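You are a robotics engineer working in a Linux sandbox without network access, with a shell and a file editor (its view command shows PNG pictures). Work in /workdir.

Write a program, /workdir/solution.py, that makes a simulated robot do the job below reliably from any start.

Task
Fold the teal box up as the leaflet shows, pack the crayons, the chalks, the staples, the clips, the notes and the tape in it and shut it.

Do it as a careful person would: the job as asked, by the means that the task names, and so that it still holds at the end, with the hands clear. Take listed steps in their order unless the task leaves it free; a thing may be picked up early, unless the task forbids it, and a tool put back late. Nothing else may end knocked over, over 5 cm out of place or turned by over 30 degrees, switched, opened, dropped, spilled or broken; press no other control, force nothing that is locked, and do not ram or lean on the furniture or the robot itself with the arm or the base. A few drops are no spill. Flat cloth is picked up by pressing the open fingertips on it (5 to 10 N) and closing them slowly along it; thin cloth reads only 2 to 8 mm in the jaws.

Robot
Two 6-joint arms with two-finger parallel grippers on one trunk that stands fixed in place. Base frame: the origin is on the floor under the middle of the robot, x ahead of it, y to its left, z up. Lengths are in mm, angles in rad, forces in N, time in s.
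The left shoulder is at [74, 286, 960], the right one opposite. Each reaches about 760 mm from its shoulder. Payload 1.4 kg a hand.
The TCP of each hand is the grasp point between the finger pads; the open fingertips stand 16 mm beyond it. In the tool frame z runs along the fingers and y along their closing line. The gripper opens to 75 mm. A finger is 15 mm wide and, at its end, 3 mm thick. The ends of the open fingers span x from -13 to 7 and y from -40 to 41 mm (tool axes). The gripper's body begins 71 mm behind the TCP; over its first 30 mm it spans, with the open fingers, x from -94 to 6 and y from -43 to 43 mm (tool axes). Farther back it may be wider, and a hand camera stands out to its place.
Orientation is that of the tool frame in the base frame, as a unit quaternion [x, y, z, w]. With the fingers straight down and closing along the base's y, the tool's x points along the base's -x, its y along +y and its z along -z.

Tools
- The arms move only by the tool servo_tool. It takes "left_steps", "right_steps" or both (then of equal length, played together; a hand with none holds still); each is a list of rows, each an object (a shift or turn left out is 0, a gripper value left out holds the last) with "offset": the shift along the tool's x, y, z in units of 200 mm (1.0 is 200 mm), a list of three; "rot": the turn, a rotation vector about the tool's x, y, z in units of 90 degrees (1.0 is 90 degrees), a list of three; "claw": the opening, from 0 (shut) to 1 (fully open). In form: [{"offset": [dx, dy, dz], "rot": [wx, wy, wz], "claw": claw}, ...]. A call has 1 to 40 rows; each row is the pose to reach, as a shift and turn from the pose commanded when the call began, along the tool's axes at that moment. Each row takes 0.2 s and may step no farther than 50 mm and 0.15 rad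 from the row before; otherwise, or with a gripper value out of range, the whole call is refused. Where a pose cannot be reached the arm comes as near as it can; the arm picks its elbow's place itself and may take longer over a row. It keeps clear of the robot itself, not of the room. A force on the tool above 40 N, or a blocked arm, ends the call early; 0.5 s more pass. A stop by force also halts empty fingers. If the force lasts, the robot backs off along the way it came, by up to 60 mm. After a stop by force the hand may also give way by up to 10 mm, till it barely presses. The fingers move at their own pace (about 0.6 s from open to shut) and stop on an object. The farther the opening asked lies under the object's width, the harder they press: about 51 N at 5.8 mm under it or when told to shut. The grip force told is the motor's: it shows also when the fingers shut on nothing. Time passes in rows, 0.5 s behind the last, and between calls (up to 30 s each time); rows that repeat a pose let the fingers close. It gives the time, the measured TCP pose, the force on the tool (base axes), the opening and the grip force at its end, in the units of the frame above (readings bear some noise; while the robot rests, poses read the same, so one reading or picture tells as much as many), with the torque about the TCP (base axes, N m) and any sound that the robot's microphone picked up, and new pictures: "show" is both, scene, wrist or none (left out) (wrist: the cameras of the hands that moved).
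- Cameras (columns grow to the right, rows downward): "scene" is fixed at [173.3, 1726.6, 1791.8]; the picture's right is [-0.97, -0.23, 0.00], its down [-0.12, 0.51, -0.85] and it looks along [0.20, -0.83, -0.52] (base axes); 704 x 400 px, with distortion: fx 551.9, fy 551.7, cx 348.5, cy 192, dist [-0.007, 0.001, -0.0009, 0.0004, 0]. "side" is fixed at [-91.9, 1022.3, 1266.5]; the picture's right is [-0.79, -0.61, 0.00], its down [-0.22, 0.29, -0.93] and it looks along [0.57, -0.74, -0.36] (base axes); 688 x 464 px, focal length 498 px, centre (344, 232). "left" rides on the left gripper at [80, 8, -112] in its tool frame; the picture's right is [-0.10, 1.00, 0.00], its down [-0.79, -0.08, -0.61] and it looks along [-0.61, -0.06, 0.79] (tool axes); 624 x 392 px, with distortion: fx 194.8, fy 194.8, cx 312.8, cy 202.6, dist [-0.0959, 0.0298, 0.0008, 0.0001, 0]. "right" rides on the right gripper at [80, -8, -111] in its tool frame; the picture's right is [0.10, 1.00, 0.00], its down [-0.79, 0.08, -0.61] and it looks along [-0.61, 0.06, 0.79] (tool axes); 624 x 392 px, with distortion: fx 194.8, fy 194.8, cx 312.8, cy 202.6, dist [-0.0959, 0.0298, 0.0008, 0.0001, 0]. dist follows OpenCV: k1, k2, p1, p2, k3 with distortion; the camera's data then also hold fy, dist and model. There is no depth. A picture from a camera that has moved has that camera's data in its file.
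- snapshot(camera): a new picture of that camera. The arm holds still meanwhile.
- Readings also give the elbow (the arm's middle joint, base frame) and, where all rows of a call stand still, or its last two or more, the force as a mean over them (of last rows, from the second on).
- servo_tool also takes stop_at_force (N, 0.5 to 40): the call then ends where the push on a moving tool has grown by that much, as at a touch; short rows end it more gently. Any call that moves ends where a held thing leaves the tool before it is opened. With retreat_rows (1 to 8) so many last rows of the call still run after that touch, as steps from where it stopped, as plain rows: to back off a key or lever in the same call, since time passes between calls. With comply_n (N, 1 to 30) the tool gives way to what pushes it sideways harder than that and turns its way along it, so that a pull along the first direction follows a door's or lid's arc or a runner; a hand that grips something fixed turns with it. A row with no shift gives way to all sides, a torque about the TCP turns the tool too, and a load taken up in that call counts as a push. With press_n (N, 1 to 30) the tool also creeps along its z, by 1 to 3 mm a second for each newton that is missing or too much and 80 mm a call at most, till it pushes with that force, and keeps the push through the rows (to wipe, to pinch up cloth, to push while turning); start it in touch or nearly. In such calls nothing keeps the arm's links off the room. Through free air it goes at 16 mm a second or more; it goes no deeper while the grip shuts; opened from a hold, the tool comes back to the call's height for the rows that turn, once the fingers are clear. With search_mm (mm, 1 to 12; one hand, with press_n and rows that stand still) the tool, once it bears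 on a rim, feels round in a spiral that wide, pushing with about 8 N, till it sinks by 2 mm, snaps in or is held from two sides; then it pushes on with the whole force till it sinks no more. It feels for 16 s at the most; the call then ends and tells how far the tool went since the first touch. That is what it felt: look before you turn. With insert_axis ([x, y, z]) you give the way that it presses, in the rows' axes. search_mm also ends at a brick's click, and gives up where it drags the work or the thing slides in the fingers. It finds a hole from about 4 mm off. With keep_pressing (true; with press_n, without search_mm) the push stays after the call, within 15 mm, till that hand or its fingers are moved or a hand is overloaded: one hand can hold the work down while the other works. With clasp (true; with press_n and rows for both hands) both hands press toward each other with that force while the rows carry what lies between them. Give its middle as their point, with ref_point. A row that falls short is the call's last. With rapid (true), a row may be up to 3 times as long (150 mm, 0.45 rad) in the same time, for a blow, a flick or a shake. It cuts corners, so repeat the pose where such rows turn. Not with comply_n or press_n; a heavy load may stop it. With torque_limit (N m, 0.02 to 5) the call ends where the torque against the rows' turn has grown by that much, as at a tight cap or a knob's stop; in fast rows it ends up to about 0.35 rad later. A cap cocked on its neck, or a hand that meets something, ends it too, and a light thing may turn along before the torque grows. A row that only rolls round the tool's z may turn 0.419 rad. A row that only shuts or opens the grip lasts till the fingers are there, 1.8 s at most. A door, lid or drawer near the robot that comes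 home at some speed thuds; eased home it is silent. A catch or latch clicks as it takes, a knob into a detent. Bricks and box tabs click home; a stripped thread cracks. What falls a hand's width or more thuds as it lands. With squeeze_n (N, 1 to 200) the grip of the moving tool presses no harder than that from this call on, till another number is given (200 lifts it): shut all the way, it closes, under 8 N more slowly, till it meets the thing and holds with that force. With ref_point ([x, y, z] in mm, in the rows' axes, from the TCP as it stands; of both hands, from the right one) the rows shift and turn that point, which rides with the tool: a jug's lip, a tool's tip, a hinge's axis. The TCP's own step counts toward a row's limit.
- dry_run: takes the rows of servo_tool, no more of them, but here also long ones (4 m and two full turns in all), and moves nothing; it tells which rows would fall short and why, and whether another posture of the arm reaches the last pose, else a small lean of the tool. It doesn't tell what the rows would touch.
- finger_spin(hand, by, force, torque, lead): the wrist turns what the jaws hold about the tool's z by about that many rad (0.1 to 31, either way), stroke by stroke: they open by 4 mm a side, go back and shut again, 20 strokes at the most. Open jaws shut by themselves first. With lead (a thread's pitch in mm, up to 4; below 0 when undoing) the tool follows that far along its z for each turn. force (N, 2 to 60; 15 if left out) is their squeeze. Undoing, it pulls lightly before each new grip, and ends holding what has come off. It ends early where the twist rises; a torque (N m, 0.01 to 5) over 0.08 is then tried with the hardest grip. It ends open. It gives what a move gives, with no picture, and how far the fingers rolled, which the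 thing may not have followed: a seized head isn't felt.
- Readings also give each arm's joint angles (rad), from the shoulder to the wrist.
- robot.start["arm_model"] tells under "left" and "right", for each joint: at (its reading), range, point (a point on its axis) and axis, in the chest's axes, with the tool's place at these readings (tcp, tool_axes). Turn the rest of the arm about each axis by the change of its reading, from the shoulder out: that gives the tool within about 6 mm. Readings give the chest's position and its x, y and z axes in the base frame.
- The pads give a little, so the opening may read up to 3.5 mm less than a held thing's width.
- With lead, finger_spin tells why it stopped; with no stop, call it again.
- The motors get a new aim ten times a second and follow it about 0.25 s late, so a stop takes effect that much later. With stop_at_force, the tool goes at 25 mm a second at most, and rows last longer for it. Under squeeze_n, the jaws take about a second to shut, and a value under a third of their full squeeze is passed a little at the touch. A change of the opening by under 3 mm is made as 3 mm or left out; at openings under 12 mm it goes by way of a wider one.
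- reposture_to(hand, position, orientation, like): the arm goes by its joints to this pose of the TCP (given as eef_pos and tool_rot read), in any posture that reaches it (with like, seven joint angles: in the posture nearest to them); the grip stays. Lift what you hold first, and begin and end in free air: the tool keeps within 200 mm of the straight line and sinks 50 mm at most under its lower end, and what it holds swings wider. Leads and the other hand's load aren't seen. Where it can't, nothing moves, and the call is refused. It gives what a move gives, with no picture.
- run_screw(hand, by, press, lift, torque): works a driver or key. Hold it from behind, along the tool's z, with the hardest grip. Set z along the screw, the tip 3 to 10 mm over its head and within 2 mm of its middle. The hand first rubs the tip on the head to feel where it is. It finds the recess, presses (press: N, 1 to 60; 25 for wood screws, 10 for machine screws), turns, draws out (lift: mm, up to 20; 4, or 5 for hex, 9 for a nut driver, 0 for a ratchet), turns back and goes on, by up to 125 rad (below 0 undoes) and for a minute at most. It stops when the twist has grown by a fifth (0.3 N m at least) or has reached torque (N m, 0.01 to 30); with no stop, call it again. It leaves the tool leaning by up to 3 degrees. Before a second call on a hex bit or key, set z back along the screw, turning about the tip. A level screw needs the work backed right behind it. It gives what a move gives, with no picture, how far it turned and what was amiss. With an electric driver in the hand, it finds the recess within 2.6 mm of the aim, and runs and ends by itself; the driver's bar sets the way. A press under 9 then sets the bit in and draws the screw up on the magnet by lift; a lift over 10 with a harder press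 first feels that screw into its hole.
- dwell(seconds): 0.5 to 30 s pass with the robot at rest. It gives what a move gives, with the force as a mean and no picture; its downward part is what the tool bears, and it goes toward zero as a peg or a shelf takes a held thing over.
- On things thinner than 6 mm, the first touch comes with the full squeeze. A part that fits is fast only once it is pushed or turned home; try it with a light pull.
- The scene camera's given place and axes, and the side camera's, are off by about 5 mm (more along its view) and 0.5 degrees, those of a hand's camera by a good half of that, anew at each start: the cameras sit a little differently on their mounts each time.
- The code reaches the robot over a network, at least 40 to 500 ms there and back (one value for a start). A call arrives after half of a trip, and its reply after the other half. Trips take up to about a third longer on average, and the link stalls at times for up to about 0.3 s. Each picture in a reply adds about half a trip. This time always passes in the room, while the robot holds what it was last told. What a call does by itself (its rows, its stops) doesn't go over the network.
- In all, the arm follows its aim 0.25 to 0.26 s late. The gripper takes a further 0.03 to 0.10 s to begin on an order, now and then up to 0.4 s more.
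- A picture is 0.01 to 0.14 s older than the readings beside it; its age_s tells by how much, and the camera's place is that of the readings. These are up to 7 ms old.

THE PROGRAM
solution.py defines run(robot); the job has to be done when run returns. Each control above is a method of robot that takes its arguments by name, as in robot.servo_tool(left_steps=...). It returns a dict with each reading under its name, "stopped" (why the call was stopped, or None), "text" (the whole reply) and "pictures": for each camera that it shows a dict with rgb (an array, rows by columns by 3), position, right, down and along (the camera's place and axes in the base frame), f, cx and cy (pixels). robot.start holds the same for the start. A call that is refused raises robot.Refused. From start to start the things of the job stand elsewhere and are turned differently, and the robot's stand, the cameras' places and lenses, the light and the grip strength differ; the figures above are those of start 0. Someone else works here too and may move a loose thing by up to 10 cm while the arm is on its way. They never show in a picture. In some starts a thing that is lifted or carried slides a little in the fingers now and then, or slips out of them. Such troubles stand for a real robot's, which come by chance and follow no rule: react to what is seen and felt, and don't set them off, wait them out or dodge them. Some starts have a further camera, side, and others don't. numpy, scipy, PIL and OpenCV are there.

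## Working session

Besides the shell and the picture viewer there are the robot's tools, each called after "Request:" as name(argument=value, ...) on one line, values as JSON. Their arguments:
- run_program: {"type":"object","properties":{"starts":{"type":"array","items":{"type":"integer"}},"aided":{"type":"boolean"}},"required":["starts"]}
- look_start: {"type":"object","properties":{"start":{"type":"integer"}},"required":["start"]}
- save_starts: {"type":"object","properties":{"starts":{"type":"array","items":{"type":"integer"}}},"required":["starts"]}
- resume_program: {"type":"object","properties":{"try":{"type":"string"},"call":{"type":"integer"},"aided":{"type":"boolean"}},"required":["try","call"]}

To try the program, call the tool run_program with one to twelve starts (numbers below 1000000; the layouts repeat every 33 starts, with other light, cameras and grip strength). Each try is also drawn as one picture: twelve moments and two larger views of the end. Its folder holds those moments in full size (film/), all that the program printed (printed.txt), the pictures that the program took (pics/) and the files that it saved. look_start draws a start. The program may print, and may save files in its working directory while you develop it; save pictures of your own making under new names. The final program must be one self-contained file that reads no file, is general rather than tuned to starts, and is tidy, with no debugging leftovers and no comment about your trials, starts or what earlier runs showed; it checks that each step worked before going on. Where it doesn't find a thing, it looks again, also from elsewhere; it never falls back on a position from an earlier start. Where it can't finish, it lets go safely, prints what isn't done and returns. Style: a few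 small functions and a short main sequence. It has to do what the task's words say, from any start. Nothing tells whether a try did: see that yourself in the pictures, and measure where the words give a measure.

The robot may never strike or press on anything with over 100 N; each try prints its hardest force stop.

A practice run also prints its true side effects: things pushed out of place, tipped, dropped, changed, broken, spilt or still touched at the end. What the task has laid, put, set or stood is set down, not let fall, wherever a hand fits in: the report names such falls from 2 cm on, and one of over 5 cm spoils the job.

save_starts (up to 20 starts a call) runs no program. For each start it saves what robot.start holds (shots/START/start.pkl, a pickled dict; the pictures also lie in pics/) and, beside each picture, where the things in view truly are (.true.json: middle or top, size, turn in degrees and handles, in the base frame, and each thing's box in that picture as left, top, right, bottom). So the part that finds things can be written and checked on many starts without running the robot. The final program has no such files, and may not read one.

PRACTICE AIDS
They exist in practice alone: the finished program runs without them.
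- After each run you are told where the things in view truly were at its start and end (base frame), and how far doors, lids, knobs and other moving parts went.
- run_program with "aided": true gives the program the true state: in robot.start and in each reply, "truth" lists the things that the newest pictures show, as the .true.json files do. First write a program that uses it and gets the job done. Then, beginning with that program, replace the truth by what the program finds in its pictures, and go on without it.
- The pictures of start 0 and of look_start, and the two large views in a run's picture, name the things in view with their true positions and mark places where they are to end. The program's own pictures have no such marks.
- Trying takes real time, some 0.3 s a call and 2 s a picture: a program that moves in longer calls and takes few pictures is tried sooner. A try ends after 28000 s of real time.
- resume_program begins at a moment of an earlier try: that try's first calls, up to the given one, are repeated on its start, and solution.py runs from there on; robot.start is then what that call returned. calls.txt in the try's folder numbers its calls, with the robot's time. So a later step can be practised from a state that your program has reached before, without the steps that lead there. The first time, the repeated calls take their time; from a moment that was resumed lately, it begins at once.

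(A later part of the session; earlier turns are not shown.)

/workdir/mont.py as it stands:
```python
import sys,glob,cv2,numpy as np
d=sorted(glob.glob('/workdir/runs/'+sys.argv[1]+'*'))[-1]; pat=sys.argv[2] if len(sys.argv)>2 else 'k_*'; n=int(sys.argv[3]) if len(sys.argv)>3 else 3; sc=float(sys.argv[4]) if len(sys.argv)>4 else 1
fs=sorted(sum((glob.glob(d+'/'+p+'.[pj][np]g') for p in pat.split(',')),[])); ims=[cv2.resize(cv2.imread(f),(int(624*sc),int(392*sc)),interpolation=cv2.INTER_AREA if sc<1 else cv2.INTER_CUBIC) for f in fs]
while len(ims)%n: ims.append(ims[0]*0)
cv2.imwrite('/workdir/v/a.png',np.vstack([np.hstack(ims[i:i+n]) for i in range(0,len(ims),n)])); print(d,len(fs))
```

```bash
cd /workdir && cat src/h_tray.py src/i_pack.py src/j_lid.py src/z_dev.py; echo ------; cat dbg.py solution.py mk.py mock.py
```

```text
# ---------------------------------------------------------------- ears and walls

FINGERTIPS = np.array([(x, y, z) for xs, half, z in (((-7, 5), 3, 0), ((-23, 5), 7.5, -23)) for x in xs for y in (-half, half)])


def floor_points(rows):
    return np.array([(x, y, CARD) for x in (-55, 0, 55) for y in rows])


def behind_ear(job, name, hand, angle):
    """The pose in which the shut fingertips, turned like this hand, touch the back of an ear at this angle."""
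    side, outward = PANELS[name][:2]
    ear = job.panel(name, {name: angle, side: 90})
    corners = FINGERTIPS @ hand[:3, :3].T
    middle = corners.mean(0) * [1, 1, 0]
    depth = ((corners - middle) @ ear[:3, 2]).max()
    return shift(*apply(ear, 128 * PANELS[side][1] + 103 * outward - depth * Z) - middle) @ hand


def ear_ways(job, name):
    hands = [pointing((0, 0, 0), yaw, pitch) for yaw in range(0, 360, 30) for pitch in (0, 15, 30)]
    poses = np.array([[behind_ear(job, name, hand, angle) for angle in (-70, 40, 140)] for hand in hands])
    rows = -PANELS[name][1][1] * np.array([-10, 35])
    return Ways(hands, poses, 60 * (1 + poses[:, 0, 2, 2]), floor_points([-40, 40]), floor_points(rows))


def fold_ear(job, name, later=()):
    """Sweep an ear in with the shut fingertips, while the other hand holds the floor."""
    def sweep(hand):
        start = job.angles[name]
        return [Aim(job.frame @ behind_ear(job, name, hand, angle), 0,
                    job.frame[:3, :3] @ job.panel(name, {name: angle})[:3, 2] * np.clip((angle - start) / 10, 0, 2.5))
                for angle in np.linspace(start - 26, 140, 16)]

    def step():
        ways = ear_ways(job, name)
        arrange(job, [ways, *later])
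        arm, hand = choose(job, ways)
        hover(job, arm, inv(job.frame) @ sweep(hand)[0].pose, 0, 70)
        aims = sweep(hand)
        hold_floor(job, arm, aims, ways.held)
        job.move(arm, aims + aims[-1:] * 2, step=15)
        trace(job, arm, 'ear')
        back = [Aim(job.frame @ behind_ear(job, name, hand, angle)) for angle in range(130, 49, -20)]
        job.move(arm, back + [Aim(shift(0, 0, 70) @ back[-1].pose)])
        lift_off(job, job.other(arm))

    work_on(job, name, (-60, 104), 68, step, 4)


def tipped(wall, angle):
    """The tray's pose when tipped over a wall's hinge."""
    outward = PANELS[wall][1]
    return turn(np.cross(Z, outward), angle, 74 * outward)


def tip_ways(job, wall, most):
    outward = PANELS[wall][1]
    grips, penalties = side_grips(job, outward[1] * np.array([10, 25, 40]), 36)
    poses = np.array([tipped(wall, angle) for angle in np.linspace(0, most, 4)]) @ grips[:, None]
    beyond = job.raised()[(job.raised() @ outward > 120) | (job.raised()[:, 2] < 0)]
    penalties += 2 * np.maximum(18 - clearance(poses[:, -1], 0, beyond), 0) + 3 - grips[:, :3, 3] @ outward / 12
    return Ways(grips, poses, penalties, [(x, outward[1] * y, 0) for x in (-70, 70) for y in (0, 145)])


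def raise_wall(job, wall, most, later=()):
    """Take the tray by a side and tip it over a wall's hinge, so that the table bends the wall up."""
    def step():
        arrange(job, [tip_ways(job, wall, most), *later])
        arm, grip = choose(job, tip_ways(job, wall, most))
        grasp(job, arm, grip, 26, 200)
        route = [tipped(wall, angle) @ grip for angle in np.linspace(0, most, 13)]
        job.move(arm, job.aims(route + route[-1:] * 3, 0, 9))
        trace(job, arm, 'tip')
        job.move(arm, job.aims(route[::-2], 0, 2) + job.aims([grip]))
        release(job, arm, 34)

    work_on(job, wall, (0, 60), 22, step, 3)
# ---------------------------------------------------------------- packing

def grips_on(name):
    """Grips across a thing's width, in its frame, with the lowest corner of the fingertips on what it stands on."""
    yaws = range(0, 360, {'tape': 45, 'notes': 90}.get(name, 180))
    hands = np.array([pointing((0, 0, 0), yaw, pitch) for yaw in yaws for pitch in range(-20, 51, 10)])
    tips = hands[:, :3, 2] * [8, 8, 0] - Z * spots_at(hands, FINGERTIPS[:4])[..., 2].min(1)[:, None]
    return np.array([shift(*tip) @ hand for tip, hand in zip(tips, hands)]), np.repeat(yaws, len(hands) // len(yaws))


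def pack_ways(job, name):
    """The ways to take a thing from where it lies to its slot: the grip on it and its frame in the box."""
    (grips, yaws), frame, width = grips_on(name), job.things[name], THINGS[name].size[1]
    others = [apply(inv(frame) @ job.things[other], corners_of(other)) for other in job.things if other != name]
    room = clearance(grips, width + 24, np.vstack([*others, -Z * 1e3]))
    fetching = [strain(np.minimum(arm.room(frame @ grips), arm.room(frame @ shift(0, 0, 60) @ grips)))
                + 3 * intrusion(job, frame @ grips) + 10 * np.maximum(8 - room, 0) + 15 * (1 + grips[:, 2, 2]) for arm in job.arms]
    options = [(grip, shift(*THINGS[name].slot) @ turn(Z, way - yaw)) for way in (90, -90) for grip, yaw in zip(grips, yaws)]
    poses = np.array([[shift(0, 0, height) @ slot @ grip for height in (2, 70)] for grip, slot in options])
    free = clearance(poses, width + 6, job.raised()).min(1)
    return Ways(options, poses, np.tile(fetching, 2) + 10 * np.maximum(4 - free, 0), floor_points([-60, 60]))


def level_of(job, frame):
    return BOARD if on_map(job.clearing, frame[None, :3, 3])[0] == 0 else TABLE


def seek(job, name):
    """Look for a thing all over the table."""
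    for _ in range(2):
        frame = locate(survey(job), name, BOARD)
        if frame is not None:
            job.things[name] = frame
            return
    raise Failed(f'the {name} could not be found')


def sight(job, arm, name, grip):
    """Hover over a thing, looking till it stays put; tells whether it is about where it was thought to be."""
    for _ in range(3):
        known = job.things[name]
        job.travel(arm, known @ shift(0, 0, 60) @ grip, JAWS)
        seen = locate([job.picture(arm)], name, level_of(job, known))
        if seen is None:
            seek(job, name)
            return False
        period = {'tape': 1, 'notes': 90}.get(name, 180)
        twist = (place_of(seen)[2] - place_of(known)[2] + period / 2) % period - period / 2
        job.things[name] = pose(known[:3, :3], seen[:3, 3]) @ turn(Z, twist)
        distance, angle = apart(known, job.things[name])
        if distance > 45 or angle > 20 or distance < 10:
            return distance < 10 and angle <= 20
    return False


def take(job, arm, name, grip):
    """Feel for what the thing stands on with the open fingertips, grip it and lift it; tells whether it is held."""
    width, spot = THINGS[name].size[1], job.things[name] @ grip
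    job.move(arm, [Aim(shift(0, 0, 35) @ spot, min(width + 24, JAWS)), Aim(shift(0, 0, 10) @ spot)], step=12, squeeze_n=200)
    job.move(arm, [Aim(shift(0, 0, -7) @ spot, None, -2 * Z)], step=1.5)
    spot = shift(0, 0, (arm.tip() - spot)[2, 3] + 4.5) @ spot
    trace(job, arm, f'touch {(arm.tip() - job.things[name] @ grip)[:3, 3]}')
    job.move(arm, [Aim(spot)] * 2 + [Aim(spot, 0)] * 6, squeeze_n=20)
    if abs(arm.opening + 1 - width) < 5:
        job.move(arm, [Aim(shift(0, 0, 30) @ spot)], step=8)
    return abs(arm.opening + 1 - width) < 5


def put(job, arm, name, grip, slot):
    """Set the held thing down in its slot; tells whether it was held all the way."""
    width = THINGS[name].size[1]
    hover(job, arm, slot @ grip, None, 70)
    if arm.opening < width - 8:
        return False
    job.move(arm, job.aims([shift(0, 0, 10) @ slot @ grip]), step=10)
    job.move(arm, job.aims([shift(0, 0, -3) @ slot @ grip], down=1.5), step=1.5)
    trace(job, arm, f'set {(job.local(arm) - slot @ grip)[:3, 3]}')
    here = shift(0, 0, (arm.tip() - arm.goal)[2, 3] + 1) @ arm.goal
    job.move(arm, [Aim(here, width + 7)] * 4 + [Aim(shift(0, 0, 70) @ here)], step=10, squeeze_n=200)
    return True


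def is_packed(job, arm, name):
    """Whether the thing is seen lying in the box."""
    slot = THINGS[name].slot
    for height, roll in ((90, 0), (130, 50), (130, -50)):
        job.travel(arm, job.frame @ job.from_shoulder(arm, np.add(slot, Z * height), 10, roll), JAWS)
        view = job.picture(arm)
        spots = [apply(inv(job.frame), view.on_plane(patch, TABLE + slot[2] + 18)) for patch in patches(view, name)]
        if any((abs(spot.mean(0))[:2] < [90, 55]).all() and np.ptp(spot, axis=0).max() > 25 for spot in spots):
            return True
    return False


def pack(job, name):
    """Fetch a thing and set it down in the box."""
    for _ in range(6):
        try:
            steps = [pack_ways(job, thing) for thing in job.things] + [lid_ways(job)]
            arrange(job, steps, 40, len(steps) if len(job.things) == len(THINGS) else 1)
            arm, (grip, slot) = choose(job, pack_ways(job, name))
            if not sight(job, arm, name, grip):
                continue
            if take(job, arm, name, grip):
                put(job, arm, name, shift(0, 0, 2.5) @ grip, slot)
            else:
                job.move(arm, [Aim(None, JAWS)] * 4, squeeze_n=200)
                continue
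        except Stopped:
            recover(job)
        if is_packed(job, arm, name):
            del job.things[name]
            return mark(job)
    raise Failed(f'the {name} could not be packed')
# ---------------------------------------------------------------- the lid

HANDOVER, AJAR = 36, 70


def on_lid(job, hand, wall, lid, gap=0):
    """The pose in which the leading finger of a hand turned like this touches the lid's outer face at these angles."""
    frame = job.panel('lid', {'back wall': wall, 'lid': lid})
    along, normal = frame[:3, 1], frame[:3, 2]
    slope = max(np.arctan2(-hand[:3, 2] @ normal, -hand[:3, 2] @ along) + 0.2, 0)
    tip = apply(frame, [0, 259 - 52 * np.cos(slope), -52 * np.sin(slope)])
    return shift(*tip + hand[:3, 1] * np.sign(hand[1, 1]) * (gap / 2 + 3)) @ hand


def at_upper_tip(point, hand):
    """The pose with the upper fingertip at a point, and the gap that leaves the lower one 15 mm behind it."""
    up = hand[:3, 1] * np.sign(hand[2, 1])
    gap = 15 / up[1] - 1.5
    return shift(*point - up * (gap / 2 + 1.5)) @ hand, gap


def lid_ways(job):
    hands = [turn(Y, tilt) @ pointing((0, 0, 0), -90, 90 - AJAR, roll) for tilt in (-15, 0, 15) for roll in (-90, 90)]
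    poses = np.array([[on_lid(job, hand, 25, 0), on_lid(job, turn(X, 24) @ hand, 90, 90, 70), on_lid(job, hand, 90, AJAR, 70)] for hand in hands])
    pushers = [at_upper_tip(np.array([0, -62, 50]), pointing((0, 0, 0), 90 + yaw, lean, roll))[0]
               for yaw in (-25, 0, 25) for lean in (60, 68) for roll in (-90, 90)]
    return Ways(hands, poses, 60 * abs(poses[:, 0, 0, 2]) ** 2, floor_points([-60, 50]), np.array(pushers))


def lid_aims(job, hand, rows):
    return [Aim(job.frame @ on_lid(job, turn(X, max(lid - AJAR, 0) + lean) @ hand, wall, lid, gap), gap,
                job.frame[:3, :3] @ (force * job.panel('lid', {'back wall': wall, 'lid': lid})[:3, 2] - down * Z))
            for wall, lid, gap, lean, force, down in rows]


def tuck_aims(job, hand, rows):
    aims = []
    for lid, tuck, force, up in rows:
        frame = job.panel('tuck', {'back wall': 90, 'lid': lid, 'tuck': tuck})
        spot, gap = at_upper_tip(apply(frame, [0, 286, 0]), hand)
        aims.append(Aim(job.frame @ spot, gap, job.frame[:3, :3] @ (force * frame[:3, 2] + up * Z)))
    return aims


def lower_lid(job):
    ways, start = lid_ways(job), job.angles['back wall']
    arrange(job, [ways])
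    arm, hand = choose(job, ways)
    rising = [(start - 6, 0, 0, 0, 0, 0), (start + 10, 1, 0, 0, 0.7, 0), (60, 4, 0, 0, 2, 0), (75, 6, 0, 0, 2.9, 0), (88, 8, 0, 0, 3.6, 0.5),
              (90, 15, 0, 0, 5.8, 1), (90, 26, 0, 0, 4.7, 1.8), (90, HANDOVER, 0, 0, 4.3, 2.2)]
    pusher = job.other(arm)
    stop = best_hold(job, arm, lid_aims(job, hand, rising + [(90, AJAR, 70, 0, 18, 0)]), job.frame @ ways.held, -Z[None] * 1e3)
    jaws = pose(stop[:3, :3])
    gap = at_upper_tip(Z, jaws)[1]
    park(job, arm)
    spot = pointing((0, 10, CARD), heading(jaws[:3, 2]), 40, 90 * np.sign(jaws[2, 1] * pointing((0, 0, 0), 90, 40, 90)[2, 1]))
    hover(job, pusher, spot, 0)
    press(job, pusher, spot)
    trace(job, pusher, 'stop')
    job.travel(arm, lid_aims(job, hand, rising)[0].pose @ shift(0, 0, -60), 0)
    job.move(arm, lid_aims(job, hand, rising), step=12)
    trace(job, pusher, 'half')
    job.move(pusher, job.aims([spot, spot @ shift(0, 0, -80)]) + job.aims([shift(0, -55, 35) @ stop], gap), step=15)
    job.move(arm, lid_aims(job, hand, [(90, 52, 30, 0, 4.2, 1), (90, 60, 70, 0, 4.6, 0.5), (90, AJAR, 70, 0, 6, 0), (90, AJAR, 70, 0, 16, 2)]), step=6)
    trace(job, pusher, 'iron')
    job.lid = arm.name, hand, jaws
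def trace(*args):
    pass


def mark(*args):
    pass
------
from sol import *
import sol
np.set_printoptions(precision=1,suppress=True,linewidth=200)
def overlay(v,frame,angles,sc=1.5,text=''):
    im=np.ascontiguousarray(cv2.resize(np.clip(v.rgb*1.5*(.7+.3*v.clear[...,None]),0,255).astype(np.uint8),None,fx=sc,fy=sc,interpolation=cv2.INTER_CUBIC)[:,:,::-1])
    for u in visible_rim(v,inv(v.pose)@frame@panel_frames(angles))[2]: cv2.circle(im,tuple(np.int32(((u+.5)*sc-.5)*8)),8,(0,0,255),-1,cv2.LINE_AA,3)
    cv2.putText(im,text,(5,20),0,.7,(0,255,255),2); return im
import pickle,time,sys
class Proxy:
    """counts calls, keeps truth"""
    def __init__(s,rb,n=0,T=None): s.rb=rb; s.start=rb.start; s.Refused=rb.Refused; s.n=n; s.T=T or {}; s.fresh={}; s.note(rb.start)
    def note(s,r):
        s.r=r
        if r.get('truth'): s.fresh={t['name'].replace('teal box ',''):t for t in r['truth']}; s.T.update(s.fresh)
    def __getattr__(s,f):
        def call(**k):
            r=getattr(s.rb,f)(**k); s.n+=1; s.note(r)
            ex=[l for l in r['text'].split('\n') if l and not l.startswith(('left_','right_','chest','time_s','left joints','right joints','stops so far'))]
            if f=='servo_tool' and (ex or r['stopped']): print('  !',s.n,[e[:150] for e in ex])
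            return r
        return call
    def ang(s):
        b=s.fresh.get('teal box'); sh=lambda k:''.join(w[0] for w in k.split()) if ' ' in k else k
        return ' '.join(f"{sh(k)}:{t['now']:.0f}" for k,t in s.fresh.items() if abs(t.get('now',0))>=1)+(f" box {b['centre'][0]:.0f},{b['centre'][1]:.0f},{b['centre'][2]:.0f} {b['yaw']:.0f} t{b['tilt']:.0f}" if b else '')
Job.__getstate__=lambda s:{k:v for k,v in s.__dict__.items() if k!='robot'}
SH=lambda k:''.join(w[0] for w in k.split()) if ' ' in k else k
_fit=sol.fit_box; LAST={}
def fit_box_(*a,**k):
    r=_fit(*a,**k); LAST[id(r[0])]=r; return r
sol.fit_box=fit_box_
_measure=sol.measure
def measure_(job,arm,view,*a,**k):
    before=job.frame; LAST.clear(); ok=_measure(job,arm,view,*a,**k); rb=job.robot; r=LAST.get(id(job.frame)) or list(LAST.values())[-1]
    p=arm.tip()[:3,3]; d=apply(job.frame@inv(before),p)-p
    if VERB[0] or not ok: print(f"{rb.n} see{arm.name[0]} {'ok' if ok else 'BAD'} {r[3]:.2f}/{np.divide(*Coverage(view,r[0]).mismatch(r[1])):.2f} d{d}",*[f'{SH(k)}:{v:.0f}' for k,v in r[1].items() if abs(v)>2],'|',rb.ang())
    cv2.imwrite(f'k_{rb.n:03d}_{arm.name}.jpg',overlay(view,r[0],r[1],1,f'{rb.n} see')); pickle.dump((view.pose,np.packbits(view.clear),before,r,dict(rb.T),arm.tip()),open(f'm_{rb.n:03d}.pkl','wb'))
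    return ok
sol.measure=measure=measure_; VERB=[1]
def keep(rb,cam,tag):
    r=rb.snapshot(camera=cam); im=np.ascontiguousarray(np.clip(r['pictures'][cam]['rgb'][:,:,::-1]*1.5,0,255).astype(np.uint8)); cv2.putText(im,f'{rb.n} {tag}',(5,20),0,.7,(0,255,255),2); cv2.imwrite(f'k_{rb.n:03d}_{cam}.jpg',im)
def trace(job,arm,tag,cam=None):
    if job is None: return print('  ',tag)
    rb=job.robot
    if tag.startswith(('choose','arrange')): return print('  ',arm.name,tag)
    if TRACE[0]: keep(rb,cam or arm.name,tag)
    print(rb.n,tag,arm.name[0],job.local(arm)[:3,3],'F',arm.force@job.frame[:3,:3],'o',arm.opening,rb.ang() if TRACE[0] else '')
sol.trace=trace; TRACE=[1]
def mark(job,tag=''):
    rb=job.robot; pickle.dump((job,rb.n,rb.T),open(f'st_{rb.n}.pkl','wb')); print(f'== {rb.n} {tag}')
sol.mark=mark
def begin(robot,src=None):
    if not src: return Job(Proxy(robot))
    job,n,T=pickle.load(open(f'/workdir/runs/{src[0]}/st_{src[1]}.pkl','rb')); job.robot=Proxy(robot,n,T)
    if getattr(job,'airspace',None) is None: stub_map(job,283,(545,-195,40),(700,330))
    job.__dict__.setdefault('things',{}); job.__dict__.setdefault('packed',[])
    if type(robot).__name__=='Mock': robot.sync(job)
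    return job

def lag(job,arm,tag=''):
    arm.note(job.robot.dwell(seconds=0.5)); a,b=arm.tip(),arm.tip(arm.joints); print(job.robot.n,'lag',tag,arm.name,(a-b)[:3,3],np.degrees(rotvec(a[:3,:3]@b[:3,:3].T)))

def stub_map(job,edge,board,leaf):
    g=np.dstack([*np.mgrid[:250,:350]*4+MAP_CORNER[:,None,None],np.zeros((250,350))])
    q=apply(inv(on_table(*board)),g); bad=(abs(q[...,0])<105)&(abs(q[...,1])<130)|(g[...,0]>leaf[0])&(g[...,1]>leaf[1])
    job.edge=edge; job.clearing=cv2.distanceTransform(np.uint8(~bad),cv2.DIST_L2,5)*4
    job.airspace=cv2.distanceTransform(np.uint8(~((g[...,0]>leaf[0])&(g[...,1]>leaf[1]))),cv2.DIST_L2,5)*4
import sys; sys.path.insert(0,'/workdir')
from dbg import *
def run(robot):
    job=begin(robot,('071_start15',580)); rb=job.robot
    if type(robot).__name__=='Mock': job.things={k:shift(*rb.T[k]['centre'][:2],BOARD)@turn(Z,rb.T[k]['yaw']) for k in THINGS}
    else:
        V=survey(job); job.things={k:locate(V,k,BOARD) for k in THINGS}
    names=list(THINGS)
    for i,name in enumerate(names):
        pack(job,name)
        b=rb.T['teal box']; t=rb.T[name]; print('>>',name,apply(inv(on_table(*b['centre'][:2],b['yaw'])),t['centre']),wrap(t['yaw']-b['yaw']),t['tilt'])
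    keep(rb,'left','end')
import glob
open('/workdir/sol.py','w').write('\n\n'.join(open(f).read() for f in sorted(glob.glob('/workdir/src/[a-z]_*.py'))))
"""kinematic stand-in for smoke tests"""
from dbg import *
import dv,copy
class Mock:
    class Refused(Exception): pass
    def __init__(s,n,state=None):
        s.start=pickle.load(open(f'/workdir/shots/{n}/start.pkl','rb')); s.A={h:Arm(s.start,h) for h in ('left','right')}
        b=dv.truth(n)['teal box']; s.B=on_table(*b['centre'][:2],b['yaw']); s.ang={k:0 for k in NAMES}; s.start['truth']=list(dv.truth(n).values()); s.rows=0; s.rays=None
    def reply(s,pics={}):
        r={'text':'','stopped':None,'pictures':pics}
        for h,a in s.A.items():
            r.update({h+'_joint angles':np.insert(a.read,2,0),h+'_opening':a.opening,h+'_wrist_force':[0,0,0],h+'_torque':[0,0,0],h+'_gripper_force':0,h+'_eef_pos':a.command[:3,3],h+'_tool_rot':Rotation.from_matrix(a.command[:3,:3]).as_quat()})
        return r
    def servo_tool(s,left_steps=None,right_steps=None,**k):
        for h,R in (('left',left_steps),('right',right_steps)):
            if not R: continue
            a=s.A[h]; assert len(R)<=40; P=a.command; s.rows+=len(R)
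            for r in R:
                T=a.command@pose(rot(np.array(r['rot'])*np.pi/2),np.array(r['offset'])*200); d,g=apart(P,T); assert d<=50 and g<=8.59,(d,g); assert 0<=r['claw']<=1; P=T; q=a.solve((P@shift(0,0,16))[None])[0][0]; a.read=np.clip(a.read,q-STICTION,q+STICTION)
            a.command=P; a.opening=max(R[-1]['claw']*75,getattr(s,'width',2.5))
        return s.reply()
    def sync(s,job):
        s.job=job; s.B=job.frame; s.ang=dict(job.angles); s.A={a.name:copy.deepcopy(a) for a in job.arms}
    def reposture_to(s,**k): return s.reply()
    def dwell(s,seconds): return s.reply()
    def snapshot(s,camera):
        p=dict(s.start['pictures'][camera])
        if camera in s.A:
            a=s.A[camera]; T=a.tip()@a.mount; p.update(position=T[:3,3],right=T[:3,0],down=T[:3,1],along=T[:3,2])
        v=View(p); H,W=v.teal.shape; px=np.mgrid[:H:2,:W:2].reshape(2,-1).T[:,::-1]
        d,t=cast(inv(v.pose)@s.B@panel_frames(s.ang),v.rays(px)); im=np.where(t[:,None],[25,85,85],np.where(d[:,None]<1e8,[60,45,30],110)).reshape(H//2,W//2,3)
        p['rgb']=cv2.resize(im.astype(np.uint8),(W,H),interpolation=cv2.INTER_NEAREST); return {'text':'','stopped':None,'pictures':{camera:p}}
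def oracle(job,arm,view,spans={},tilt=1):
    for k,sp in spans.items():
        a=job.angles[k]; job.angles[k]=78 if 'ear' in k else 45 if k in('back wall','lid') else 32 if k=='front wall' else 22 if a<8 else 72 if a<55 else 92
        if 'side' in k and job.angles[k]>80:
            for e in ('front','back'): job.angles[k.split()[0]+f' {e} ear']=-44
    return True
def fast():
    import dbg
    sol.measure=dbg.measure=oracle; TRACE[0]=0; sol.Rig.picture=lambda s,a:None; sol.mark=dbg.mark=lambda *a:None
    sol.is_packed=lambda *a:True; sol.sight=lambda j,a,n,g:[j.travel(a,j.things[n]@shift(0,0,60)@g,75),setattr(j.robot.rb,'width',THINGS[n].size[1]-1)]; put=sol.put; sol.put=lambda j,*a:[put(j,*a),setattr(j.robot.rb,'width',2.5)]
if __name__=='__main__':
    fast()
    import solution,os; os.makedirs('/tmp/m',exist_ok=True); os.chdir('/tmp/m'); m=Mock(int(sys.argv[1])); solution.run(m); print('rows',m.rows)
```

```bash
cd /workdir && cat src_old/g_tray.py; echo -----
```

```text
# ---------------------------------------------------------------- two-handed folds

BALLS = np.array([(0, 0, -8, 9), (-12, 0, -35, 22), (-30, 0, -70, 42), (-10, 0, -115, 52), (-60, 0, -115, 52),
                  (80, 0, -130, 38), (-44, 0, -185, 48), (-44, 0, -250, 52)], float)


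def balls_at(poses):
    """The middles of the balls that stand for a hand, in each of the poses."""
    return np.swapaxes(poses[..., :3, :3] @ BALLS[:, :3].T + poses[..., :3, 3:], -1, -2)


def hold(job, arm, other, aims, rows, force=14, columns=(-60, -30, 0, 30, 60)):
    """Press the box's floor down with shut fingers, well away from the other hand in its aims."""
    wanted = [job.frame @ job.from_shoulder(arm, np.array([x, y, CARD]), 0) @ turn(X, tilt) @ turn(Y, -pitch) @ turn(Z, roll)
              for x in columns for y in rows for tilt in (-20, 0, 20) for pitch in (10, 25, 40)
              for roll in (-45, 0, 45)]
    both = np.array([arm.strained(Aim(spot, 0, -force * Z)) for spot in wanted if arm.solve(spot)[1] > -0.6])
    theirs = balls_at(np.array([other.strained(aim) for aim in aims]))
    between = norm(balls_at(both)[:, None, :, :, None] - theirs[:, :, None], axis=-1)
    hands = (between - BALLS[:, 3, None] - BALLS[:, 3]).min((1, 2, 3, 4))
    poses = both[:, 0]
    walls = clearance(poses, 0, job.raised())
    room = arm.solve(both)[1].min(1)
    score = np.minimum(hands, 30) + 4 * np.minimum(walls - 10, 0) + 60 * np.minimum(room, 0.2) + 20 * -poses[:, 2, 2]
    best = score.argmax()
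    spot = poses[best]
    print('  hold', (inv(job.frame) @ spot)[:3, 3], spot[:3, 2].round(2), hands[best].round(), walls[best].round(), room[best].round(2))
    job.travel(arm, shift(0, 0, 90) @ spot, 0)
    job.move(arm, [Aim(shift(0, 0, 10) @ spot)])
    job.move(arm, [Aim(spot), Aim(spot, None, -force * Z)], step=4, squeeze_n=200)


def lift_off(job, arm):
    job.move(arm, [Aim(), Aim(shift(0, 0, 8) @ arm.goal), Aim(shift(0, 0, 100) @ arm.goal)])


def ear_sweep(job, arm, name, end):
    """The aims by which shut fingertips behind an ear sweep it round to this angle."""
    side, outward = PANELS[name][:2]
    across, start, sweeps = PANELS[side][1], job.angles[name], []
    down = unit(0.4 * Z - across)
    for fin in (outward, -outward):
        behind = pose(np.array([fin, np.cross(down, fin), down]).T, across * 120 + outward * 115 - Z * 3)
        aims, strain = [], 0
        for angle in np.linspace(start - 22, end, 15):
            frame = job.frame @ panel_frames({**job.angles, name: angle})[NAMES.index(name)]
            spot = arm.tip(arm.nearest(frame @ behind))
            aims.append(Aim(spot, 0, frame[:3, 2] * np.clip((angle - start) / 10, 0, 1.5)))
            strain += apart(spot, frame @ behind)[1]
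        sweeps.append((strain, aims))
    return min(sweeps, key=lambda sweep: sweep[0])[1]


def fold_ear(job, arm, holder, end, most, wanted):
    """Fold the ear at one end in with the hand on its side, while the other hand holds the floor."""
    name = f'{arm.name} {end} ear'
    for _ in range(4):
        park(job, holder)
        hover(job, arm, inv(job.frame) @ ear_sweep(job, arm, name, most)[0].pose, 0, 70)
        sweep = ear_sweep(job, arm, name, most)
        hold(job, holder, arm, sweep, (10, 30, 50) if end == 'front' else (-30, -10, 10))
        job.move(arm, sweep, step=15)
        trace(job, arm, 'ear')
        back = [Aim(aim.pose) for aim in sweep[:5:-1]]
        job.move(arm, back + [Aim(shift(0, 0, 70) @ back[-1].pose)])
        lift_off(job, holder)
        park(job, holder)
        look(job, arm, [{name: angle} for angle in range(0, 91, 22)])
        mark(job)
        if job.angles[name] >= wanted:
            return
    raise Failed(f'the {name} would not fold')


PITCH = [20]


def front_push(job, along, flip, wall, top, fold, lean, gap, inward, upward):
    """The aim with the inner fingertip behind the front flap's end, at these angles of its three creases."""
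    angles = {**dict.fromkeys(NAMES, 0), 'front wall': wall, 'wall top': top, 'inner wall': fold}
    edge = apply(panel_frames(angles)[NAMES.index('inner wall')], [along, -169, 0])
    cos, sin = cos_sin(max(wall + top + fold, 100 - lean))
    tip = edge + 11 * np.array([0, cos, -sin]) - Y * 3 * (wall + top + fold < 190)
    tip[2] = max(tip[2], 0)
    hand = pointing(tip, 90, lean, 90 * flip) @ turn(Y, -PITCH[0] * flip) @ shift(0, -flip * gap / 2, 0)
    return Aim(job.frame @ hand, gap, job.frame[:3, :3] @ [0, inward, upward])


def raise_wall(job, arm, holder, along, flip):
    """Catch the front flap's edge on a finger's pad and lift the front wall."""
    def aim(wall, give, back, inward, upward):
        edge = apply(panel(job, 'inner wall', **{'front wall': wall, 'wall top': give, 'inner wall': give}), [along, -172, 0])
        tip = np.maximum(edge - [0, back, 8], [-np.inf, -np.inf, 0])
        hand = pointing(tip, 90, 14, 90 * flip) @ turn(Y, 12) @ shift(5, flip * 15, 0)
        return Aim(job.frame @ hand, 30, job.frame[:3, :3] @ [0, inward, upward])

    def path():
        return [aim(*row) for row in ((0, 0, 10, 0, 0), (0, 0, 10, 0, -2), (0, 0, 0, 9, -1.5), (13, 7, 0, 9, 5),
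                                      (30, 6, 0, 7, 2), (42, 6, 0, 5, 1), (54, 6, 0, 5, 0))]

    park(job, holder)
    hover(job, arm, inv(job.frame) @ path()[0].pose, 30, 70)
    aims = path()
    hold(job, holder, arm, aims, (-20, 0), 22, (20, 40))
    job.move(arm, [Aim(shift(0, 0, 8) @ aims[0].pose)])
    job.move(arm, aims[:2], step=1.5)
    for part, tag in ((aims[2:3], 'touch'), (aims[3:4], 'lift'), (aims[4:6], 'half'), (aims[6:], 'up')):
        brace = Aim(None, None, -22 * Z - 0.3 * job.frame[:3, 1] * (part[-1].push @ job.frame[:3, 1]))
        assert job.play({arm: arm.line(part, 3 if tag == 'touch' else 6), holder: holder.line([brace], 6)}, squeeze_n=200)
        trace(job, arm, tag)
    back = [aim(wall, 0, back, 0, 0) for wall, back in ((54, 0), (38, 0), (22, 15))]
    job.play({arm: arm.line(back + [Aim(shift(0, 0, 50) @ back[-1].pose)], 12), holder: holder.line([Aim(None, None, -12 * Z)], 6)})
    lift_off(job, holder)
    park(job, holder)


def lock_wall(job, arm, holder, along, flip):
    """Roll the front flap over the ears with one finger and squeeze its tabs home against the other."""
    def path():
        wall, top = job.angles['front wall'], job.angles['wall top']
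        rows = [(wall, top, 0, 10, 55, -2, 0), (70, top + 5, 4, 10, 55, 4, -1), (90, max(top, 15) + 5, 9, 8, 55, 8, -6), (91, 45, 9, 8, 55, 6, -9),
                (91, 65, 9, 5, 55, 3, -10), (91, 88, 10, 0, 55, 0, -12),
                (91, 90, 25, 0, 44, -1, -16), (91, 85, 50, 0, 30, 0, -14), (91, 80, 80, 0, 14, 0, -10), (90, 90, 90, 0, 9, 0, -5)]
        return [front_push(job, along, flip, *row) for row in rows]

    park(job, holder)
    hover(job, arm, inv(job.frame) @ path()[0].pose, 55, 40)
    aims = path()
    hold(job, holder, arm, aims, (30, 55))
    for part, tag in ((aims[:3], 'up'), (aims[3:4], 'bend'), (aims[4:5], 'top'), (aims[5:6], 'level'), (aims[6:7], 'break'), (aims[7:8], 'down'),
                      (aims[8:] + [aims[-1]._replace(gap=0)] * 4, 'shut')):
        assert job.move(arm, part, step=5, squeeze_n=200)
        trace(job, arm, tag)
    job.move(arm, [Aim(None, 40), Aim(None, 40), Aim(shift(0, 0, 90) @ arm.goal)])
    lift_off(job, holder)
    park(job, holder)
-----
```

```bash
cd /workdir && ls runs/075_start15 | head -80 && tail -30 runs/075_start15/printed.txt && ls runs/*.png 2>/dev/null | tail -3
```

```text
calls.txt
film
film.png
k_603_left.jpg
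k_610_left.jpg
k_617_right.jpg
k_622_right.jpg
k_626_right.jpg
k_636_right.jpg
k_641_right.jpg
k_645_right.jpg
k_655_right.jpg
k_660_right.jpg
k_664_right.jpg
k_674_right.jpg
k_679_right.jpg
k_683_right.jpg
k_693_right.jpg
k_698_right.jpg
k_701_right.jpg
k_705_right.jpg
k_715_right.jpg
k_720_right.jpg
k_724_right.jpg
k_729_left.jpg
m_603.pkl
m_610.pkl
m_622.pkl
m_641.pkl
m_660.pkl
m_679.pkl
m_698.pkl
m_701.pkl
m_720.pkl
pics
printed.txt
solution.py
st_630.pkl
st_649.pkl
st_668.pkl
st_687.pkl
st_709.pkl
st_728.pkl
   right choose 1
   locate staples 1.3 [ 499. -229.   40.] [1.3]
655 touch [-3.5 -0.2 -1.6] r [ 224.1 -301.7   12.2] F [-0.8 -1.1  7.5] o 57.4 llw:87 lf:42 lbe:88 bw:32 rlw:94 ls:90 box 368,113,741 -16 t0
660 seer ok 0.87/0.02 d[ 0.   0.3 -0.5] fw:90 wt:90 iw:90 bw:33 tuck:42 rs:90 rfe:90 rbe:92 rw:95 ls:90 lfe:90 lbe:91 lw:87 | ls:90 wt:86 lbe:88 iw:93 fw:89 bw:32 llw:87 rbe:88 box 368,113,741 -16 t0
664 set [-1.6 -2.4  2.6] r [-61.6   0.3  27.8] F [ 0.5 -0.9  5.7] o 33.5 ls:90 lbe:88 iw:93 wt:86 fw:89 bw:32 rbe:88 llw:87 box 368,113,741 -16 t0
== 668 
>> staples [-62.2   3.   29. ] 90.0 0
   right choose 1
   locate clips 0.8 [ 584. -156.   41.] [0.8]
674 touch [-2.8 -0.2 -0.9] r [ 288.5 -208.5   11.2] F [1.4 0.5 6.1] o 61.4 llw:87 lf:42 lbe:88 rs:91 bw:32 rlw:94 box 368,113,741 -16 t0
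679 seer ok 0.84/0.04 d[ 1.  -0.4 -0.5] fw:90 wt:90 iw:90 bw:33 tuck:42 rs:90 rfe:90 rbe:92 rw:94 ls:90 lfe:90 lbe:91 lw:88 | wt:86 iw:93 fw:89 ls:90 bw:32 lbe:88 rs:91 rbe:88 box 368,113,741 -16 t0
683 set [-1.7 -2.7  2.2] r [-1.7  0.1 27.4] F [-0.8 -2.   6.1] o 37.5 iw:93 wt:86 fw:89 bw:32 ls:90 rs:91 lbe:88 rbe:88 box 369,113,741 -16 t0
== 687 
>> clips [-3.   3.3 30. ] 90.0 0
   right choose 2
   locate notes 0.7 [ 556. -294.  130.] [0.7]
693 touch [-1.9 -0.2 -0.9] r [ 297.6 -352.7   13.8] F [-0.5 -0.4  6.4] o 74.7 llw:87 lf:42 lbe:88 bw:32 rlw:94 ls:90 box 369,113,741 -16 t0
698 seer BAD 0.81/0.08 d[-0.  0.  0.] fw:90 wt:90 iw:90 bw:32 tuck:42 rs:90 rfe:90 rbe:92 rw:94 ls:90 lfe:90 lbe:91 lw:89 | rs:91 wt:86 rbe:88 iw:93 fw:89 bw:32 llw:87 lbe:88 box 369,113,741 -16 t0
  ! 699 ['heard: thud']
701 seer ok 0.92/0.06 d[-0.2 -0.1  0.3] fw:90 wt:90 iw:90 bw:32 tuck:42 rs:90 rfe:90 rbe:92 rw:95 ls:90 lfe:90 lbe:91 lw:89 | wt:86 iw:93 fw:89 ls:90 rs:91 lbe:88 bw:32 rbe:88 box 369,113,741 -16 t0
705 set [ 0.6  1.4 16.5] r [60.6  4.1 23.7] F [-2.4 -3.4  9.2] o 74.1 rs:91 rbe:88 iw:93 wt:86 fw:89 bw:32 lbe:88 ls:90 box 369,113,741 -16 t0
== 709 
>> notes [57.4 -4.3 12. ] -179.0 0
   right choose 2
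   locate tape 0.3 [ 641. -223.   -0.] [0.3]
715 touch [-3.3 -1.2 -0.8] r [ 360.7 -260.3   16.4] F [-1.2 -1.3  6.7] o 67.0 llw:87 lf:42 lbe:88 bw:32 rlw:94 ls:90 box 369,113,741 -16 t0
720 seer ok 0.81/0.05 d[-0.8  0.4  0.2] fw:90 wt:90 iw:90 bw:32 tuck:42 rs:90 rfe:90 rbe:92 rw:95 ls:90 lfe:90 lbe:91 lw:89 | rs:91 wt:86 rbe:88 iw:93 fw:89 bw:32 llw:87 rlw:94 box 369,113,741 -16 t0
724 set [-2.4  0.   2.7] r [57.6  4.  28.7] F [-1.  -1.6  6.6] o 42.5 rs:91 rbe:88 iw:93 wt:86 fw:89 bw:32 lbe:88 ls:90 box 369,113,741 -16 t0
== 728 
>> tape [57.5  6.1 30. ] 97.0 0
```

```bash
cd /workdir && python3 mont.py 075_start15 'k_698*,k_720*,k_729*,k_701*' 2 1
```

```text
/workdir/runs/075_start15 4
```

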